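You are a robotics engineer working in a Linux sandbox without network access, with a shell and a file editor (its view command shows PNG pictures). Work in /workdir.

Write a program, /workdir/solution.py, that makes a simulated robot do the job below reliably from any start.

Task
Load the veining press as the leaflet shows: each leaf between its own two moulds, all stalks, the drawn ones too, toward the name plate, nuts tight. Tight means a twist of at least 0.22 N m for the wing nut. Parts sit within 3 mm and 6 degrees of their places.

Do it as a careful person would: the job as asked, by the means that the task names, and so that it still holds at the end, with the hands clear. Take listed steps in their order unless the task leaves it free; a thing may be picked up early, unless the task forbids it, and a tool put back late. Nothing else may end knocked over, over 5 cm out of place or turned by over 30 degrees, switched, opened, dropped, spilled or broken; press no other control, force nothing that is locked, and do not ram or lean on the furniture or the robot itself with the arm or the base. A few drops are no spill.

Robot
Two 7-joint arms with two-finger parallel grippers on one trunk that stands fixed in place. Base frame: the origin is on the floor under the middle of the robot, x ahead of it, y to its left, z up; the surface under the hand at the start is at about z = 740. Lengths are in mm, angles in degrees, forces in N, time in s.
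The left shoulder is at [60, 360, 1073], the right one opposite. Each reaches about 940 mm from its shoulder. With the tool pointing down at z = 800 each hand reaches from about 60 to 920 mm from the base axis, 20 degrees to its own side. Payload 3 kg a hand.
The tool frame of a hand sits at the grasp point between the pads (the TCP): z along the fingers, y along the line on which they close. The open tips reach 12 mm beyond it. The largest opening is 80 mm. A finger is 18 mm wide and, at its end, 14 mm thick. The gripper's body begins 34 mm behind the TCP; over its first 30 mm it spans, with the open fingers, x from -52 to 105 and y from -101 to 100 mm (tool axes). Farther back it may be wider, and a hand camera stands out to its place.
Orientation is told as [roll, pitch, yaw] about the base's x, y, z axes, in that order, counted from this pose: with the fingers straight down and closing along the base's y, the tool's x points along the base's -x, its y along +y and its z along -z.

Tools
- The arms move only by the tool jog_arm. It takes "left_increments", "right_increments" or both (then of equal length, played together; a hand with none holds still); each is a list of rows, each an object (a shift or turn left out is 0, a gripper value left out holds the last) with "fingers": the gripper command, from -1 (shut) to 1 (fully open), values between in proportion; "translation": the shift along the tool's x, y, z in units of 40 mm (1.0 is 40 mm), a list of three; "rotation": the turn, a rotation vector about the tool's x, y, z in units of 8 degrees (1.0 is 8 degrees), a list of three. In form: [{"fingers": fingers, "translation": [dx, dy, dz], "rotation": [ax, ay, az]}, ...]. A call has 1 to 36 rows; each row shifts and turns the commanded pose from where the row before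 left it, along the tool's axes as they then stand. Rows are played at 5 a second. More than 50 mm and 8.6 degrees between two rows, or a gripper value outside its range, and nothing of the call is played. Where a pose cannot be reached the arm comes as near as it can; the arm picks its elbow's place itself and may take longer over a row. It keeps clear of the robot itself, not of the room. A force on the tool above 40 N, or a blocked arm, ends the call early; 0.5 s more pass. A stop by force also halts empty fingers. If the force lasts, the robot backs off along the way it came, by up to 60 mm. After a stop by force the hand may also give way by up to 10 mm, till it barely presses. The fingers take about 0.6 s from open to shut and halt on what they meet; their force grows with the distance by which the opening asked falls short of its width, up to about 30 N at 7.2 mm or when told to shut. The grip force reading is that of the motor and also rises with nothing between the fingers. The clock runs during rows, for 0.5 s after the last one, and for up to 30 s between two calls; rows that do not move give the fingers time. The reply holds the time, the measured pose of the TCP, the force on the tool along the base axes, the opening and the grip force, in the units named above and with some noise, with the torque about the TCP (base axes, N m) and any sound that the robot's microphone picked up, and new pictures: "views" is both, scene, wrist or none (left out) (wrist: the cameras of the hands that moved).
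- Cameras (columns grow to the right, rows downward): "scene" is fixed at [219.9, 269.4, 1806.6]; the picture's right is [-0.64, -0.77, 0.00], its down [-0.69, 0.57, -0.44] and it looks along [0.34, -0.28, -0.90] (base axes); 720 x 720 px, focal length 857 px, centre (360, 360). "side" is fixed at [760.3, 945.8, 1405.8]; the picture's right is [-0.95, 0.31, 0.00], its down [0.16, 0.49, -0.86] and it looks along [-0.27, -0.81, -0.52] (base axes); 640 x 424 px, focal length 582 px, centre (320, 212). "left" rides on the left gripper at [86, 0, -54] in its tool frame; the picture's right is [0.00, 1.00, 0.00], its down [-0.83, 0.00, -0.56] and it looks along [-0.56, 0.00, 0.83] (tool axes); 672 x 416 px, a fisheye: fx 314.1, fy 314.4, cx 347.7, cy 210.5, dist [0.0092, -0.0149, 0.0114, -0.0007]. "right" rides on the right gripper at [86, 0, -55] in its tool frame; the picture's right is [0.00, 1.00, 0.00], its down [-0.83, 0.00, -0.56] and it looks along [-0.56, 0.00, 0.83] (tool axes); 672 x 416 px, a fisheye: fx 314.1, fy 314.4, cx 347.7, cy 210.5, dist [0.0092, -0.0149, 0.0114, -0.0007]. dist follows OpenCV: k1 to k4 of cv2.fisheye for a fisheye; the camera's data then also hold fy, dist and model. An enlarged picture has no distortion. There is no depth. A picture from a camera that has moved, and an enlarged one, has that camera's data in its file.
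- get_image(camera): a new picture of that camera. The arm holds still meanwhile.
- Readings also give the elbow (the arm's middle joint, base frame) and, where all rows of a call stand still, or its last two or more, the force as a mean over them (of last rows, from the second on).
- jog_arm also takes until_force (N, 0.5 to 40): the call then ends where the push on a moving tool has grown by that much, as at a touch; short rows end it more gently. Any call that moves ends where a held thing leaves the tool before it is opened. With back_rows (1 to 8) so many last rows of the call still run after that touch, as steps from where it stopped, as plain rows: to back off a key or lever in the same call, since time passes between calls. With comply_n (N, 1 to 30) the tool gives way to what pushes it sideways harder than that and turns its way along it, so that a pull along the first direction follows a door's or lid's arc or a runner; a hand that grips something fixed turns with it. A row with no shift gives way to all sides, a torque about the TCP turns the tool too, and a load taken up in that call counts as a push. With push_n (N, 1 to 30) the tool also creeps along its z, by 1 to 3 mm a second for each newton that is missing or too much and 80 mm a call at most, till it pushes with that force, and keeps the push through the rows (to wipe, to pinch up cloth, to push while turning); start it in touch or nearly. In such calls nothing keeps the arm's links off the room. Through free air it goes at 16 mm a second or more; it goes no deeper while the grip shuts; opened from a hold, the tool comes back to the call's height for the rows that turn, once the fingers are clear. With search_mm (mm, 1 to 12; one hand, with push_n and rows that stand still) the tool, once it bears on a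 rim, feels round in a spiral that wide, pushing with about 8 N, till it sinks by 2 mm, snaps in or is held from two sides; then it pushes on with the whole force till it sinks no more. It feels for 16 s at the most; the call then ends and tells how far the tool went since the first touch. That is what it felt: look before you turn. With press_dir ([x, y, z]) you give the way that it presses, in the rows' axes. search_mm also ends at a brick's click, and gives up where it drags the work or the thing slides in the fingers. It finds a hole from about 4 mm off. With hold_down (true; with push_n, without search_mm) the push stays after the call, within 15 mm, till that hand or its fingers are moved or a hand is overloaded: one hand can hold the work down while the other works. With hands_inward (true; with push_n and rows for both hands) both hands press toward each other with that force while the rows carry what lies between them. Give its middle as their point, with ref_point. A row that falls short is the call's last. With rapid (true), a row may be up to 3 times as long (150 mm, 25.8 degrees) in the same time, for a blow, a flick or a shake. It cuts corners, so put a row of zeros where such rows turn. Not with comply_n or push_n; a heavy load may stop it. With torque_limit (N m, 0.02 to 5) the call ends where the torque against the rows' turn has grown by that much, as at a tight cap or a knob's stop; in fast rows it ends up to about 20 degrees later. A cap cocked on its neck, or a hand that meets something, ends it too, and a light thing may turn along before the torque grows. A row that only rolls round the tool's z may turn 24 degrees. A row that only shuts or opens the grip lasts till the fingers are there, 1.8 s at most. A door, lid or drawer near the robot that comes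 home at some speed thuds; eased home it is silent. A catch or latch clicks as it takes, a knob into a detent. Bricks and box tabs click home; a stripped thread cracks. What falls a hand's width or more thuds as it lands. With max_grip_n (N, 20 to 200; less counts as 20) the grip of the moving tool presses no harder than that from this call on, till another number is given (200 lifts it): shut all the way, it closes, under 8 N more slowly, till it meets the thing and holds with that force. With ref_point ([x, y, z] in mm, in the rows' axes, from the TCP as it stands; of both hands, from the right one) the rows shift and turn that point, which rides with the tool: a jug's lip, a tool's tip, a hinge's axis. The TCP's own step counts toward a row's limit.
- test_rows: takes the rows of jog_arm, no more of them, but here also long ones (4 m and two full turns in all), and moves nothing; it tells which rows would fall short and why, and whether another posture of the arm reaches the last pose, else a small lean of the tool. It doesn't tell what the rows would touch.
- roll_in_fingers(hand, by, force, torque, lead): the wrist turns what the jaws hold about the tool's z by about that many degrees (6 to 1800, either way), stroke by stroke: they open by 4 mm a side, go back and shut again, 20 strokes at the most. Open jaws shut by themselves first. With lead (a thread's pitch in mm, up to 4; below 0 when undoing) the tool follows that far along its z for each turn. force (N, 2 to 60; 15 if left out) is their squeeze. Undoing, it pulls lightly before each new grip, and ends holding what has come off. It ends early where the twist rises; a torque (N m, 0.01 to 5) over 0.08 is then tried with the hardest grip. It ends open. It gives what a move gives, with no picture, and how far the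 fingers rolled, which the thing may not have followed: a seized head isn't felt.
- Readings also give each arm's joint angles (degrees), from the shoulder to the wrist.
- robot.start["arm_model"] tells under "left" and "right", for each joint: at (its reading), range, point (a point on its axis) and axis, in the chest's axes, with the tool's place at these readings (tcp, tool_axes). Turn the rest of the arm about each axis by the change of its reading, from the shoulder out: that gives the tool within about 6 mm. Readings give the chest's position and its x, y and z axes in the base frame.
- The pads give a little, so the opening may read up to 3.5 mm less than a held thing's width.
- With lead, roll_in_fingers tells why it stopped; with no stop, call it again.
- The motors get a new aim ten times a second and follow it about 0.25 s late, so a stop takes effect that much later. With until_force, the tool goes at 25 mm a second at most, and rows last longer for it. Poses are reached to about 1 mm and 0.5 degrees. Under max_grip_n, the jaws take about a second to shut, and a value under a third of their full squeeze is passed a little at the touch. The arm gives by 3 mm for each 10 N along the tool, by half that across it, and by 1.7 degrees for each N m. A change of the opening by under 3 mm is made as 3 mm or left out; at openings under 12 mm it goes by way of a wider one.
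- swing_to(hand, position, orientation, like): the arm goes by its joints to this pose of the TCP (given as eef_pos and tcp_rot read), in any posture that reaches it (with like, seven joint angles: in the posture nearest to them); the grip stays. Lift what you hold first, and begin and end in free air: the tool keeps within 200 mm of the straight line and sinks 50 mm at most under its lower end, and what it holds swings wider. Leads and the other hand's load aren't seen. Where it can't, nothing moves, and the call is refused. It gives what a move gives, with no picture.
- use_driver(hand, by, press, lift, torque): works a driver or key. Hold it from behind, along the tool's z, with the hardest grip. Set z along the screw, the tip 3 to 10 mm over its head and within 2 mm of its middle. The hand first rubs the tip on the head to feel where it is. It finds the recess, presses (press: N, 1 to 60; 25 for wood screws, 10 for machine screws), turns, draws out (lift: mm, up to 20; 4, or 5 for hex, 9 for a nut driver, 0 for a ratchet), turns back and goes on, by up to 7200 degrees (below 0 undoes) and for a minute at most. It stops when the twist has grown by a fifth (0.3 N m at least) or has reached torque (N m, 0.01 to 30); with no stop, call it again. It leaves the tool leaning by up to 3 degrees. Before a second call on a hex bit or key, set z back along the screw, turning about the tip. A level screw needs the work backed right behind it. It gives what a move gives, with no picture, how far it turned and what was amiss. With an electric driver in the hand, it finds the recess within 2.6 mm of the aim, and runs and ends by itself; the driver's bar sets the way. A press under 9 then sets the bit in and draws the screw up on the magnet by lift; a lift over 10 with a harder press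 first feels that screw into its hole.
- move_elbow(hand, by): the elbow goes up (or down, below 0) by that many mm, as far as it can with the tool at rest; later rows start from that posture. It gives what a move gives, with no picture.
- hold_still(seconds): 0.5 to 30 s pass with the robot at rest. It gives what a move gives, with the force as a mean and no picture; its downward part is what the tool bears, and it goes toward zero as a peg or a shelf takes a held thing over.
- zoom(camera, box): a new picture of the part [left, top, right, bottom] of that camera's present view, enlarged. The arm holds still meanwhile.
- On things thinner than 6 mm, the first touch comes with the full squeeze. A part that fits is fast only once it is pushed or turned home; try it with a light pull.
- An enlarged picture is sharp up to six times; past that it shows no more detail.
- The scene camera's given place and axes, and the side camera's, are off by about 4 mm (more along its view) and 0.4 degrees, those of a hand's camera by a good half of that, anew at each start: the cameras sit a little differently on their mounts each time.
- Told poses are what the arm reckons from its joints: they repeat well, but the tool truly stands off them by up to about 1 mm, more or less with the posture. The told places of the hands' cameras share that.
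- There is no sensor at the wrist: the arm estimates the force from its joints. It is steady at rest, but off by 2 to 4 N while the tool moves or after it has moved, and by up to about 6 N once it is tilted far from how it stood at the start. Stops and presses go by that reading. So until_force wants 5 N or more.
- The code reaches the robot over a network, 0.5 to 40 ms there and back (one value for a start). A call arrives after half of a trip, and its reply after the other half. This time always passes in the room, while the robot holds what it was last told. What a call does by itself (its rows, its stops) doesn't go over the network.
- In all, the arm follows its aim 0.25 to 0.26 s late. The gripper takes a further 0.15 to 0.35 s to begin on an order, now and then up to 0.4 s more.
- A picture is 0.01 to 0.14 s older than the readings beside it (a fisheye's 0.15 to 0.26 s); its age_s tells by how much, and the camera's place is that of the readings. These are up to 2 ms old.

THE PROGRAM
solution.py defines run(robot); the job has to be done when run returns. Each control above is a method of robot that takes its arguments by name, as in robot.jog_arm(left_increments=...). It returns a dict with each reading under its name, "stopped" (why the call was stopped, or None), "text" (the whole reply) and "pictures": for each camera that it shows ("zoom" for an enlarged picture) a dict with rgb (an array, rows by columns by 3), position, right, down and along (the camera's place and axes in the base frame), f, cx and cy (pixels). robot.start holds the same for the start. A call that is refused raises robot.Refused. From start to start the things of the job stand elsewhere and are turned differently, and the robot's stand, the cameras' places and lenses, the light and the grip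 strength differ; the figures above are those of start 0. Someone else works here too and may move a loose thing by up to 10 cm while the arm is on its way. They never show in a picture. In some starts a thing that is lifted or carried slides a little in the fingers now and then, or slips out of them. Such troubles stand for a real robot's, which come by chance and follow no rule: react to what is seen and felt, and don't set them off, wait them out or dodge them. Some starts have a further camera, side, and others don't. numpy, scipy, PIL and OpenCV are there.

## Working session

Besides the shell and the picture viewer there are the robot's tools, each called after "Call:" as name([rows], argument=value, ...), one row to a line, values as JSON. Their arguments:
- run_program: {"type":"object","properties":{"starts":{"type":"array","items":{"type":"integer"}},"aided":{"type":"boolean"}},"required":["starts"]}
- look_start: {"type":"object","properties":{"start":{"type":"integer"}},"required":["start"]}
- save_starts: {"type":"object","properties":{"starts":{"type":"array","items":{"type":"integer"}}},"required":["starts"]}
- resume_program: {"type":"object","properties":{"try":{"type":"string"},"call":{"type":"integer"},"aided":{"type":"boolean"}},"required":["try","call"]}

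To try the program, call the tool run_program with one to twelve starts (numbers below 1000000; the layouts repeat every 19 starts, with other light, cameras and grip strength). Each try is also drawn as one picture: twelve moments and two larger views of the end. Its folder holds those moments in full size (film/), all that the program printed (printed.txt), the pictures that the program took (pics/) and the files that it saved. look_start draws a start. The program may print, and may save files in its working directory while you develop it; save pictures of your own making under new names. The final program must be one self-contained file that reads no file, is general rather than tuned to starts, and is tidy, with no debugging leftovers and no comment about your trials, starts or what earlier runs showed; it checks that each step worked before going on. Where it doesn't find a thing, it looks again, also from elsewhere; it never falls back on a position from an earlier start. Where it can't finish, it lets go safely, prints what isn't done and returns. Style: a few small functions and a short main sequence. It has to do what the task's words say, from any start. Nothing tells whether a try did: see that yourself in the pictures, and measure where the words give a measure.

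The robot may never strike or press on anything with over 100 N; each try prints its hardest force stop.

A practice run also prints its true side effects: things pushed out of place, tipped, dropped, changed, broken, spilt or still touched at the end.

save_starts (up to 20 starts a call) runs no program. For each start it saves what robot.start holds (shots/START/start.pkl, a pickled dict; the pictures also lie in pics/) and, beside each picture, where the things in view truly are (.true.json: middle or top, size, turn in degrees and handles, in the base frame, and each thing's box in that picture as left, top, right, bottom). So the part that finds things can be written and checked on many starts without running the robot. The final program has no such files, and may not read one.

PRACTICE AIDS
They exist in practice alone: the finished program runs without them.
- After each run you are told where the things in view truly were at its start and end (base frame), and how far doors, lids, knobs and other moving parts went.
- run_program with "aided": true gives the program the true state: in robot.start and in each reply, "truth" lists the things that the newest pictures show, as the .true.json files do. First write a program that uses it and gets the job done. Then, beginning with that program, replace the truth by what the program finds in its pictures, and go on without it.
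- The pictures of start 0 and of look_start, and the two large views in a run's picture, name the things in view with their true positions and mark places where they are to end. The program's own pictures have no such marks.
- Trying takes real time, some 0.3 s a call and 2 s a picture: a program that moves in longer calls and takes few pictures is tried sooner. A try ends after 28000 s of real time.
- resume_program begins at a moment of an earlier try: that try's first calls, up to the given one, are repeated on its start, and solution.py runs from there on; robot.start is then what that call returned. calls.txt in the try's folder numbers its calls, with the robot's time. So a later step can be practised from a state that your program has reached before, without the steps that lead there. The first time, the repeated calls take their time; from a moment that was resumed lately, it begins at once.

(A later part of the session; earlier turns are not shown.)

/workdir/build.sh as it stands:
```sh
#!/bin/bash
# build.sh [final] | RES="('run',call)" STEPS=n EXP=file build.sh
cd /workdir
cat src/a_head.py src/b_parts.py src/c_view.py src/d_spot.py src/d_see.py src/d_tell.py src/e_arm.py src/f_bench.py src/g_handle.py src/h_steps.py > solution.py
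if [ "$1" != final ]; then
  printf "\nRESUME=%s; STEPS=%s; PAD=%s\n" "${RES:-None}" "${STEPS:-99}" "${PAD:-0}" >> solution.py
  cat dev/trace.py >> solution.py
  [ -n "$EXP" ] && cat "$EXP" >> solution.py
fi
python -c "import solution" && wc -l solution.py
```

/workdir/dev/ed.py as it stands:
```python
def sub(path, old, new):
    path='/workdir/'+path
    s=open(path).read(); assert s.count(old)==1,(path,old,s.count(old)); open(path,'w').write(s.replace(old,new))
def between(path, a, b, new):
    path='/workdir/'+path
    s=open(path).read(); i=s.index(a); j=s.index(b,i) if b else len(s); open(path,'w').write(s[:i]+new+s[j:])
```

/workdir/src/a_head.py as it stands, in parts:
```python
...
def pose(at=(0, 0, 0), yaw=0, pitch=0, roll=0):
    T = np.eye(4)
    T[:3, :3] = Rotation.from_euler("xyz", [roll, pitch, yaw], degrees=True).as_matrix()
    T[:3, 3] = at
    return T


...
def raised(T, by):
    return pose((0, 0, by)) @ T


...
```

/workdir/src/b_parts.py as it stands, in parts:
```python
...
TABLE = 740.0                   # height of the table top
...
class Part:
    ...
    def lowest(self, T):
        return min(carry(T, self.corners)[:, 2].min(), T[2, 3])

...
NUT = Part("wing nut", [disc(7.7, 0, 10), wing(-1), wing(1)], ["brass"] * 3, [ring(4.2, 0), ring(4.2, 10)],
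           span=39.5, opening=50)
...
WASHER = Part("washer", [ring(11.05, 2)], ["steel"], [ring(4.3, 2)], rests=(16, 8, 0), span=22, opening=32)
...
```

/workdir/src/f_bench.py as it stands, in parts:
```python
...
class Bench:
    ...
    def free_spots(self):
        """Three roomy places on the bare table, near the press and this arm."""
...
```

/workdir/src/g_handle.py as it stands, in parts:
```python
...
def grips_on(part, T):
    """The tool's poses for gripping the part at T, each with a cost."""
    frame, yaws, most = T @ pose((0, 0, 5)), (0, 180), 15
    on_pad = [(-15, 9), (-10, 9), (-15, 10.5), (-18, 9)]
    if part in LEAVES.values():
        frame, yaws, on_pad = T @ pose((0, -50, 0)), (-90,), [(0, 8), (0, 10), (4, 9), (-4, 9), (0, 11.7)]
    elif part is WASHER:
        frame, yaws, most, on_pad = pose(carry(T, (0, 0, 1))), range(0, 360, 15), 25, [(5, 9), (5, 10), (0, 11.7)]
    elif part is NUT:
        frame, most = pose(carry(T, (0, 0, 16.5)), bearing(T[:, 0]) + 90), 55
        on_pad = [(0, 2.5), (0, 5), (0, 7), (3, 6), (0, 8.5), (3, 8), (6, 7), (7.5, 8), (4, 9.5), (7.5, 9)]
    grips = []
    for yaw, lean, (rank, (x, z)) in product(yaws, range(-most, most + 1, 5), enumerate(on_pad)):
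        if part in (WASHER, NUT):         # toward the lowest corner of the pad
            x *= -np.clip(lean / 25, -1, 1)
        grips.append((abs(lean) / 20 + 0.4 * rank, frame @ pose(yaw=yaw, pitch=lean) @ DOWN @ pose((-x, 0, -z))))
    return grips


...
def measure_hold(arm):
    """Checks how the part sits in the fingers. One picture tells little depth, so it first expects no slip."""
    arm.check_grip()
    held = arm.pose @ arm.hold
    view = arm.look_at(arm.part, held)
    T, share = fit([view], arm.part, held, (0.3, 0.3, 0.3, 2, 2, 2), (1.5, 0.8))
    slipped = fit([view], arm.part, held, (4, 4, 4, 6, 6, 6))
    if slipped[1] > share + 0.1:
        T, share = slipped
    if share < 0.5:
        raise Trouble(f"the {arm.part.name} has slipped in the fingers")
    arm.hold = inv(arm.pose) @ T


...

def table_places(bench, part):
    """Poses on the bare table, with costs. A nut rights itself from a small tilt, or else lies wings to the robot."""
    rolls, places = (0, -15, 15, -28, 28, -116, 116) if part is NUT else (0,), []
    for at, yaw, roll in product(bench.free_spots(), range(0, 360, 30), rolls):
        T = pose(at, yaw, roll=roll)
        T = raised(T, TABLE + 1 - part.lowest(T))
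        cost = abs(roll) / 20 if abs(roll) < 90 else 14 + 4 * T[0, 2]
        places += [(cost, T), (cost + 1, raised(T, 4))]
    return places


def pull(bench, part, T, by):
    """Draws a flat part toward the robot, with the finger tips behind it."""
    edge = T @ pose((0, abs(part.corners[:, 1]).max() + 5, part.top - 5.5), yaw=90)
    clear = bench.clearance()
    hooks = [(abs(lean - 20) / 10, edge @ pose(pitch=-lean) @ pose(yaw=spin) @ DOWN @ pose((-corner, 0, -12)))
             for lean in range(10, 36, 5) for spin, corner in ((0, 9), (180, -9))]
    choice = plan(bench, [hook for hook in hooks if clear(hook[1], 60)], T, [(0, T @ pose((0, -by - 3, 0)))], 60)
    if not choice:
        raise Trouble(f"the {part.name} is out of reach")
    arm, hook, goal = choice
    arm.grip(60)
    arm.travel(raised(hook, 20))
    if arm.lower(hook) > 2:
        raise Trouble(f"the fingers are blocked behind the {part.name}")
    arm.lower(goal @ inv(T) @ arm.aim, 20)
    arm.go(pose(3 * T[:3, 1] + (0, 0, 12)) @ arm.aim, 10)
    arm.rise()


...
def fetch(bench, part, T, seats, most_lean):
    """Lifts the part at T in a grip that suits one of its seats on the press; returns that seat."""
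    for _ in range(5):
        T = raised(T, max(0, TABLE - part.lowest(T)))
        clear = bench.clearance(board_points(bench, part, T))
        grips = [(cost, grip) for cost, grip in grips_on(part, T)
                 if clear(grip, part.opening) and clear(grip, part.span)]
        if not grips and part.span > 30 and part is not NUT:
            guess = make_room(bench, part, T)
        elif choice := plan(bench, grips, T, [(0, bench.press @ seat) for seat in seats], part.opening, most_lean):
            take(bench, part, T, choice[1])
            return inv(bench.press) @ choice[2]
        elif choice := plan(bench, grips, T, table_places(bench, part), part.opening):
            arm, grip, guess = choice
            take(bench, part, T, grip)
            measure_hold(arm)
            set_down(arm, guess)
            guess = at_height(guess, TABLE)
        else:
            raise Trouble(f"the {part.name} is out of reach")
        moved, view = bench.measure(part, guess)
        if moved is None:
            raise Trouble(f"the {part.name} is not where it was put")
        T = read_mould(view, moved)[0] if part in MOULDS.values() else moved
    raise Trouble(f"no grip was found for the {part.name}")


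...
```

View /tmp/a.png

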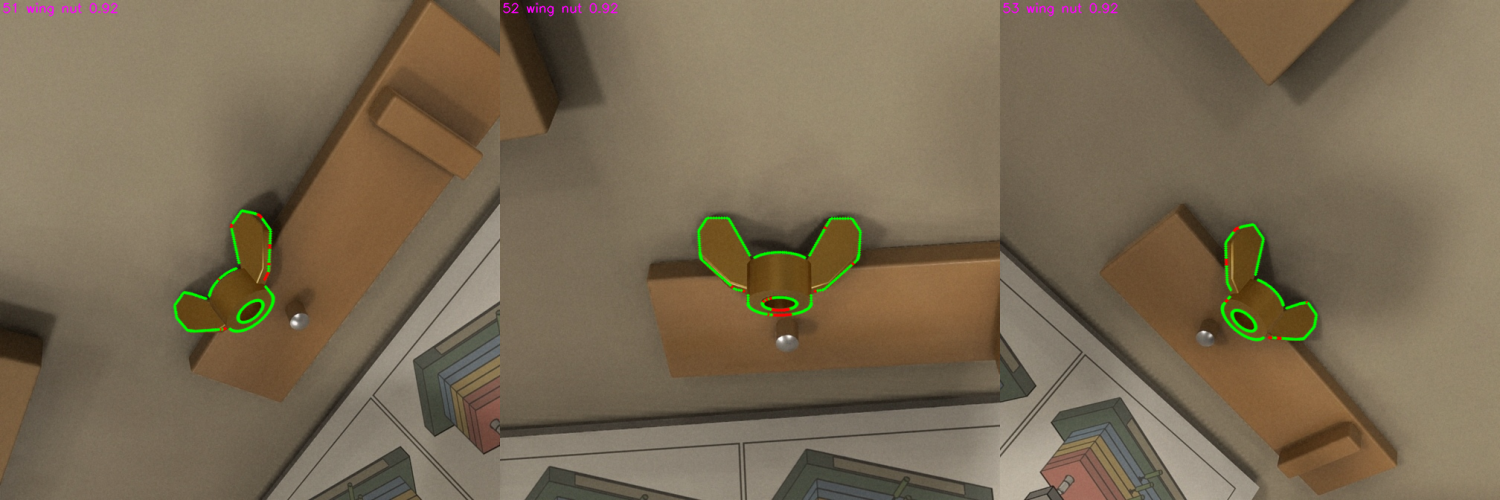

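```bash
cd /workdir/dev && cat > e2.py <<'EOF'
from ed import *
g='src/g_handle.py'
sub(g,'''        on_pad = [(0, 2.5), (0, 5), (0, 7), (3, 6), (0, 8.5), (3, 8), (6, 7), (7.5, 8), (4, 9.5), (7.5, 9)]
''','''        on_pad = [(0, 2.5), (0, 5), (0, 7), (0, 8.5)]
        on_pad += [(side * x, z) for x, z in ((3, 6), (3, 8), (6, 7), (7.5, 8), (4, 9.5), (7.5, 9)) for side in (-1, 1)]
''')
sub(g,'''        if part in (WASHER, NUT):         # toward the lowest corner of the pad
            x *= -np.clip(lean / 25, -1, 1)
''','''        if part is WASHER:                # toward the lowest corner of the pad
            x *= -lean / most
''')
between(g,'def table_places','def pull','''def table_places(bench, part, T):
    """Poses on the bare table, with costs. A tipped nut is set more upright each time, its wings to the robot."""
    rolls, places = np.sign(T[2, 1]) * np.array((0, 15, 28, 88, 116) if part is NUT else (0,)), []
    for at, yaw, roll in product(bench.free_spots(), range(0, 360, 30), rolls):
        place = pose(at, yaw, roll=roll)
        cost = abs(roll) / 6 + 2 * place[0, 2]
        places += [(cost + gap / 4, raised(place, TABLE + gap - part.lowest(place))) for gap in (1, 4)]
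    return places


''')
sub(g,'table_places(bench, part), part.opening','table_places(bench, part, T), part.opening')
sub(g,'''    for _ in range(5):
        T = raised''','''    for _ in range(6):
        T = raised''')
sub(g,'slipped[1] > share + 0.1','slipped[1] > share + 0.05')
EOF
python e2.py && cd .. && RES="[('036_start3',816),('037_start2',773)]" STEPS=1 ./build.sh
```

```text
1317 solution.py
```

Call:
resume_program(try="037_start2", call=773, aided=true)

```text
start 2: the program ran to its end; ended at 1341 s after 213 calls; force stops 0; side effects: none; picture: runs/038_start2/film.png
truly, at the start (base frame, mm): veining press base middle [500.0, 162.0, 789.0], turned -6.0 degrees; blue lower mould middle [641.0, 365.0, 745.0], turned -89.0 degrees; wired rose leaf middle [773.0, 54.0, 755.0], turned -86.0 degrees; blue upper mould middle [778.0, -69.0, 745.0], turned -84.0 degrees; yellow lower mould middle [782.0, 357.0, 745.0], turned -81.0 degrees; wired round leaf middle [764.0, 202.0, 755.0], turned -86.0 degrees; yellow upper mould middle [527.0, -26.0, 745.0], turned -101.0 degrees; red lower mould middle [547.0, 317.0, 745.0], turned -85.0 degrees; wired willow leaf middle [768.0, 128.0, 755.0], turned -86.0 degrees; red upper mould middle [649.0, -65.0, 745.0], turned -103.0 degrees; press bar middle [684.0, 129.0, 746.0], turned -90.0 degrees; washer middle [867.0, 343.0, 757.0], turned -91.0 degrees; washer middle [856.0, -46.0, 757.0], turned -86.0 degrees; wing nut middle [842.0, 282.0, 750.0], turned -96.0 degrees; wing nut middle [861.0, -107.0, 759.0], turned -86.0 degrees; red rose pick middle [777.0, -377.0, 769.0], turned -90.0 degrees
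truly, at the end (base frame, mm): veining press base middle [500.0, 162.0, 789.0], turned -6.0 degrees; blue lower mould middle [500.0, 161.0, 763.0], turned -6.0 degrees; wired rose leaf middle [498.0, 142.0, 766.0], turned -6.0 degrees; blue upper mould middle [499.0, 162.0, 773.0], turned -6.0 degrees; yellow lower mould middle [499.0, 161.0, 783.0], turned -6.0 degrees; wired round leaf middle [498.0, 141.0, 786.0], turned -6.0 degrees; yellow upper mould middle [500.0, 161.0, 793.0], turned -6.0 degrees; red lower mould middle [500.0, 162.0, 802.0], turned -6.0 degrees; wired willow leaf middle [498.0, 142.0, 805.0], turned -6.0 degrees; red upper mould middle [500.0, 162.0, 812.0], turned -6.0 degrees; press bar middle [500.0, 162.0, 823.0], turned -6.0 degrees; washer middle [448.0, 168.0, 830.0], turned -133.0 degrees; washer middle [552.0, 157.0, 830.0], turned -33.0 degrees; wing nut middle [551.0, 157.0, 842.0], turned -149.0 degrees; wing nut middle [448.0, 167.0, 842.0], turned 11.0 degrees; cork block middle [786.0, 129.0, 747.0], turned -86.0 degrees
9 281.4 760.2] y-95.9 t152.6 d [-0.   0.6 -0.   0.4 -0.2 -0.1]
[803 1091s] take wing nut w 38.7
[805 1092s]   fit wing nut v11 q0.73 [847.4 281.4 892.9] y-95.9 t153.0 d [ 0.   0.  -0.6 -0.5 -0.1  0.1]
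[805 1092s]   fit wing nut v11 q0.68 [847.  281.5 893.6] y-96.5 t155.0 d [ 0.1 -0.6 -1.1 -2.5 -0.1  0.6]
[826 1120s] nut_pose v12 q0.81 [639.6 379.1 750.6] y-91.5 t111.4
[826 1120s] measure wing nut v12 [639.6 379.1 750.6] y-91.5 t111.4 q0.81
[826 1120s] plan 82 grips: none
[827 1120s] plan 82 grips: left grip [626.2 379.4 756.3] y-1.1 t30.0 w-3 goal [640.  380.  747.6] y60.0 t28.0 w-32 lean 53
[833 1131s]   fit wing nut v15 q0.94 [639.7 378.9 751.1] y-91.5 t112.3 d [-0.2 -0.2 -0.1 -0.9 -0.   0. ]
[836 1136s] lower touch 1.7 at [626.2 379.4 755.3] aim [626.3 379.2 753.6]
[839 1141s] take wing nut w 38.5
[841 1142s]   fit wing nut v16 q0.98 [640.4 378.8 882. ] y-91.8 t113.7 d [ 0.  -0.4 -0.1 -1.4  0.3  0.1]
[841 1142s]   fit wing nut v16 q1.00 [638.4 378.9 882.4] y-91.9 t114.8 d [ 0.2 -1.6  1.7 -2.5  0.1  0.2]
[862 1172s] nut_pose v17 q1.00 [640.9 379.6 739.2] y59.8 t0.1
[862 1172s] measure wing nut v17 [640.9 379.6 739.2] y59.8 t0.1 q1.00
[863 1172s] plan 566 grips: left grip [640.9 379.6 759. ] y-30.2 t0.0 w-32 goal [550.9 156.4 836.6] y-6.0 t0.0 w-73 lean 0
[869 1184s]   fit wing nut v20 q1.00 [640.6 380.  740.1] y59.8 t0.1 d [ 0.2  0.4  0.  -0.1  0.1  0. ]
[874 1192s] take wing nut w 38.7
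[880 1200s]   fit press v21 q0.85 [499.7 161.3 740.3] y-5.9 t0.0 d [ 0.6 -0.5  0.3  0.   0.   0.1]
[880 1200s]   fit press v21 q0.85 [499.7 161.3 740.3] y-5.9 t0.0 d [ 0.6 -0.5  0.3  0.   0.   0.1]
[882 1201s]   fit wing nut v23 q1.00 [429.3 201.4 872.1] y-202.4 t0.6 d [-0.1  0.1 -0.1 -0.4 -0.2  0.1]
[882 1201s]   fit wing nut v23 q1.00 [429.4 201.3 872.1] y-202.4 t0.6 d [-0.1  0.1 -0.1 -0.4 -0.1  0.1]
[887 1208s] lower touch 0.2 at [551.1 155.9 855.6] aim [551.5 156.4 855.4]
[889 1217s] press_down {} to [551.3 156.  854.5] w38.7 F[-3.   0.9  3.6] 
[897 1235s] grip_wings z 835.3 (835.4) w3.1 []
[904 1246s] grip_wings z 834.6 (834.5) w3.1 ['3.1/0.1']
[911 1258s] grip_wings z 834.0 (834.0) w3.1 ['3.1/0.1']
[918 1269s] grip_wings z 833.4 (833.4) w3.1 ['3.1/0.1']
[925 1280s] grip_wings z 832.5 (832.8) w3.1 ['3.1/0.1']
[944 1299s] grip_wings z 832.1 (831.9) w3.1 ['3.1/0.2']
[963 1318s] grip_wings z 831.2 (831.5) w3.1 ['3.1/0.1']
[982 1336s] grip_wings z 830.8 (830.6) w4.9 ['4.7/0.8']
[986 1341s] run_down from [551.5 156.  835.4] y-114.5 t0.0 strokes ['9.9/1.0']
END real 467 s
```

```bash
cd /workdir && ./build.sh
```

```text
1317 solution.py
```

Call:
run_program(starts=[96,102])

```text
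start 96: the program ran to its end; ended at 3001 s after 2106 calls; force stops 0; side effects: none; picture: runs/039_start96/film.png
truly, at the start (base frame, mm): veining press base middle [530.0, 234.0, 789.0], turned 125.0 degrees; blue lower mould middle [591.0, 466.0, 745.0], turned -89.0 degrees; wired rose leaf middle [680.0, 156.0, 755.0], turned -90.0 degrees; blue upper mould middle [678.0, -39.0, 745.0], turned -82.0 degrees; yellow lower mould middle [667.0, 432.0, 745.0], turned -88.0 degrees; wired round leaf middle [680.0, 304.0, 755.0], turned -90.0 degrees; yellow upper mould middle [445.0, 9.0, 745.0], turned -57.0 degrees; red lower mould middle [488.0, 487.0, 745.0], turned -73.0 degrees; wired willow leaf middle [680.0, 230.0, 755.0], turned -90.0 degrees; red upper mould middle [572.0, 49.0, 745.0], turned -92.0 degrees; press bar middle [757.0, 250.0, 746.0], turned -90.0 degrees; washer middle [747.0, 462.0, 757.0], turned -82.0 degrees; washer middle [761.0, 47.0, 757.0], turned -88.0 degrees; wing nut middle [756.0, 402.0, 759.0], turned -82.0 degrees; wing nut middle [741.0, -6.0, 750.0], turned -93.0 degrees; red rose pick middle [677.0, -277.0, 769.0], turned -90.0 degrees
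truly, at the end (base frame, mm): veining press base middle [530.0, 234.0, 789.0], turned 125.0 degrees; blue lower mould middle [530.0, 234.0, 763.0], turned 124.0 degrees; wired rose leaf middle [547.0, 245.0, 766.0], turned 125.0 degrees; blue upper mould middle [530.0, 233.0, 773.0], turned 125.0 degrees; yellow lower mould middle [530.0, 235.0, 783.0], turned 125.0 degrees; wired round leaf middle [547.0, 246.0, 786.0], turned 125.0 degrees; yellow upper mould middle [531.0, 234.0, 793.0], turned 124.0 degrees; red lower mould middle [530.0, 234.0, 803.0], turned 125.0 degrees; wired willow leaf middle [547.0, 245.0, 806.0], turned 125.0 degrees; red upper mould middle [530.0, 233.0, 813.0], turned 125.0 degrees; press bar middle [531.0, 233.0, 824.0], turned -55.0 degrees; washer middle [561.0, 191.0, 830.0], turned -145.0 degrees; washer middle [500.0, 276.0, 831.0], turned -126.0 degrees; wing nut middle [560.0, 191.0, 842.0], turned -169.0 degrees; wing nut middle [582.0, 486.0, 746.0], turned -90.0 degrees; nut board middle [753.0, 426.0, 748.0], turned -82.0 degrees
-0.4 -1.3 -1.  -0.6]
[1995 2848s] nut_pose v312 q0.85 [592.  486.  750.7] y-88.1 t112.4
[1995 2848s] measure wing nut v312 [592.  486.  750.7] y-88.1 t112.4 q0.85
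[1995 2848s] plan 67 grips: none
[1996 2848s] plan 67 grips: left grip [576.8 486.1 753.1] y0.2 t0.0 w-13 goal [598.  486.  748.7] y90.0 t88.0 w-13 lean 24
[2002 2858s]   fit wing nut v315 q0.80 [592.4 485.9 751.3] y-90.1 t113.2 d [-0.1 -0.2 -0.5 -0.8 -0.3  0.8]
[2005 2863s] lower touch 2.1 at [577.2 486.  752.6] aim [577.1 485.9 750.5]
[2008 2868s] take wing nut w 38.9
[2010 2869s]   fit wing nut v316 q0.85 [592.4 486.3 883.9] y-89.3 t114.0 d [-0.1 -0.1 -0.1 -0.8 -0.5 -0.3]
[2010 2869s]   fit wing nut v316 q0.86 [592.9 486.3 883.6] y-87.8 t114.2 d [-0.   0.4 -0.5 -1.  -1.  -0.9]
[2031 2897s] nut_pose v317 q0.83 [592.1 485.7 750.8] y-87.8 t111.8
[2031 2897s] measure wing nut v317 [592.1 485.7 750.8] y-87.8 t111.8 q0.83
[2031 2897s] plan 75 grips: none
[2032 2897s] plan 75 grips: left grip [576.8 486.3 753.2] y-1.6 t0.0 w-15 goal [598.  486.  748.7] y90.0 t88.0 w-13 lean 24
[2038 2908s]   fit wing nut v320 q0.81 [592.4 485.5 751.2] y-90.2 t112.7 d [-0.1 -0.2 -0.4 -0.9 -0.3  0.9]
[2041 2912s] lower touch 1.7 at [577.4 486.9 752.3] aim [577.1 486.2 750.6]
[2044 2918s] take wing nut w 38.9
[2046 2919s]   fit wing nut v321 q0.86 [592.5 486.4 883.8] y-91.5 t113.7 d [ 0.5 -0.1 -0.2 -1.1  0.7  0.5]
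[2046 2919s]   fit wing nut v321 q0.88 [593.3 486.8 883.4] y-90.5 t113.9 d [ 1.   0.6 -0.7 -1.2 -0.7  0.1]
[2067 2946s] nut_pose v322 q0.82 [592.5 486.5 751. ] y-86.7 t112.2
[2067 2946s] measure wing nut v322 [592.5 486.5 751. ] y-86.7 t112.2 q0.82
[2067 2946s] plan 77 grips: none
[2068 2946s] plan 77 grips: left grip [574.2 486.1 752.8] y1.4 t0.0 w-12 goal [598.  486.  748.7] y90.0 t88.0 w-13 lean 24
[2074 2957s]   fit wing nut v325 q0.82 [592.7 486.2 751.7] y-88.1 t113.0 d [-0.3 -0.5 -0.5 -0.9 -0.2  0.5]
[2077 2962s] lower touch 1.8 at [574.6 485.7 752.3] aim [574.4 485.9 750.5]
[2080 2967s] take wing nut w 38.9
[2082 2968s]   fit wing nut v326 q0.85 [592.1 486.3 884.6] y-87.9 t114.6 d [-0.   0.1  0.  -1.5 -0.8 -0.1]
[2082 2968s]   fit wing nut v326 q0.88 [592.9 486.4 884.1] y-86.6 t114.3 d [ 0.1  0.9 -0.5 -1.3 -1.4 -0.6]
[2103 2996s] nut_pose v327 q0.85 [592.9 486.1 750.8] y-88.8 t112.3
[2103 2996s] measure wing nut v327 [592.9 486.1 750.8] y-88.8 t112.3 q0.87
Setback: no grip was found for the wing nut
Stopped: too many setbacks. Not done: wing nut, last check of a nut, last check of a nut
END real 2068 s

start 102: the program ran to its end; ended at 1480 s after 1078 calls; force stops 0; side effects: none; picture: runs/039_start102/film.png
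truly, at the start (base frame, mm): veining press base middle [508.0, 131.0, 789.0], turned -108.0 degrees; blue lower mould middle [605.0, 353.0, 745.0], turned -82.0 degrees; wired rose leaf middle [659.0, 77.0, 755.0], turned -92.0 degrees; blue upper mould middle [683.0, -132.0, 745.0], turned -75.0 degrees; yellow lower mould middle [693.0, 378.0, 745.0], turned 85.0 degrees; wired round leaf middle [664.0, 225.0, 755.0], turned -92.0 degrees; yellow upper mould middle [495.0, -56.0, 745.0], turned -106.0 degrees; red lower mould middle [491.0, 368.0, 745.0], turned -82.0 degrees; wired willow leaf middle [661.0, 151.0, 755.0], turned -92.0 degrees; red upper mould middle [591.0, -118.0, 745.0], turned -92.0 degrees; press bar middle [768.0, 130.0, 746.0], turned -90.0 degrees; washer middle [766.0, 366.0, 757.0], turned -90.0 degrees; washer middle [766.0, -34.0, 757.0], turned -90.0 degrees; wing nut middle [766.0, 305.0, 759.0], turned -90.0 degrees; wing nut middle [764.0, -81.0, 756.0], turned -103.0 degrees; red rose pick middle [677.0, -377.0, 769.0], turned -90.0 degrees
truly, at the end (base frame, mm): veining press base middle [507.0, 131.0, 789.0], turned -108.0 degrees; blue lower mould middle [507.0, 131.0, 763.0], turned -108.0 degrees; wired rose leaf middle [488.0, 138.0, 766.0], turned -108.0 degrees; blue upper mould middle [507.0, 131.0, 773.0], turned -108.0 degrees; yellow lower mould middle [507.0, 131.0, 783.0], turned -108.0 degrees; wired round leaf middle [487.0, 138.0, 786.0], turned -108.0 degrees; yellow upper mould middle [507.0, 131.0, 792.0], turned -108.0 degrees; red lower mould middle [507.0, 131.0, 802.0], turned -108.0 degrees; wired willow leaf middle [489.0, 137.0, 805.0], turned -108.0 degrees; red upper mould middle [506.0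, 131.0, 812.0], turned -108.0 degrees; press bar middle [507.0, 131.0, 823.0], turned -108.0 degrees; washer middle [523.0, 181.0, 830.0], turned -121.0 degrees; washer middle [491.0, 82.0, 830.0], turned -15.0 degrees; wing nut middle [523.0, 181.0, 842.0], turned -157.0 degrees; wing nut middle [491.0, 82.0, 842.0], turned 1.0 degrees; wreath arc middle [505.0, -495.0, 751.0], turned 0.0 degrees
-128.  743.] y90.0 t15.0 w43 lean 55
[886 1212s]   fit wing nut v142 q1.00 [774.9 -84.1 755.1] y-194.4 t89.6 d [-0.   0.1  0.1 -0.3 -0.2 -0.3]
[892 1221s] take wing nut w 37.2
[894 1222s]   fit wing nut v143 q0.91 [774.2 -84.  878.4] y-194.3 t89.6 d [ 0.1 -0.5 -0.  -0.1  0.2  1. ]
[894 1222s]   fit wing nut v143 q0.95 [772.1 -83.3 879.2] y-190.5 t90.4 d [ 0.1 -1.4  2.2 -1.2 -0.8  0.6]
[915 1250s] nut_pose v144 q0.96 [ 516.2 -127.8  738.8] y-269.5 t0.3
[915 1250s] measure wing nut v144 [ 516.2 -127.8  738.8] y-269.5 t0.3 q0.96
[916 1250s] plan 566 grips: right grip [ 516.3 -127.8  759. ] y0.5 t0.0 w26 goal [491.3  81.  835.1] y-197.6 t0.0 w-27 lean 0
[922 1262s]   fit wing nut v147 q0.99 [ 515.7 -128.   740. ] y-269.4 t0.1 d [-0.1  0.5 -0.1 -0.3  0.   0.1]
[927 1270s] take wing nut w 38.9
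[933 1281s]   fit press v148 q0.75 [507.2 131.1 740.5] y-107.6 t0.0 d [-0.5 -0.   0.5 -0.  -0.   0. ]
[933 1281s]   fit press v148 q0.75 [507.2 131.1 740.5] y-107.6 t0.0 d [-0.5 -0.   0.5 -0.  -0.   0. ]
[935 1282s]   fit wing nut v150 q0.95 [441.4 179.5 869.9] y-44.3 t0.6 d [ 0.2  0.  -0.1 -0.4  0.2 -0.1]
[935 1282s]   fit wing nut v150 q1.00 [441.1 179.1 869.6] y-44.0 t0.8 d [ 0.2 -0.5 -0.4 -0.6 -0.1  0.1]
[940 1289s] lower touch -0.2 at [492.2  82.4 855.9] aim [492.3  82.2 856.1]
[942 1298s] press_down {} to [490.8  82.2 854.6] w38.6 F[-2.4 -2.2  7.1] 
[950 1316s] grip_wings z 834.9 (835.5) w2.9 []
[957 1328s] grip_wings z 834.2 (834.1) w2.9 ['2.9/0.2']
[964 1339s] grip_wings z 833.6 (833.6) w2.9 ['2.9/0.2']
[971 1350s] grip_wings z 833.1 (833.0) w2.9 ['2.9/0.2']
[978 1361s] grip_wings z 832.3 (832.5) w2.9 ['2.9/0.2']
[997 1379s] grip_wings z 831.9 (831.7) w2.9 ['2.9/0.2']
[1016 1397s] grip_wings z 831.0 (831.3) w2.9 ['2.9/0.2']
[1035 1416s] grip_wings z 830.7 (830.4) w2.9 ['3.1/0.6']
[1039 1420s] run_down from [491.5  81.5 835.5] y43.6 t0.0 strokes ['6.7/1.0']
[1039 1420s] ===== 16 fasten_nut -52.0
[1051 1440s] nut_pose v151 q0.95 [522.5 180.5 831.1] y-157.1 t0.3
[1051 1440s] measure wing nut v151 [522.5 180.5 831.1] y-157.1 t0.3 q0.95
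[1055 1448s] grip_wings z 830.6 (831.1) w2.9 []
[1059 1452s] run_down from [522.5 180.5 831.1] y-157.1 t0.0 strokes ['6.5/0.6']
[1059 1452s] ===== 17 fasten_nut 52.0
[1069 1465s] nut_pose v154 q0.96 [491.   81.4 830.7] y0.8 t0.2
[1069 1465s] measure wing nut v154 [491.   81.4 830.7] y0.8 t0.2 q0.96
[1073 1473s] grip_wings z 830.6 (830.7) w2.9 []
[1077 1477s] run_down from [491.   81.4 830.7] y0.8 t0.0 strokes ['6.2/0.5']
END real 1428 s
```

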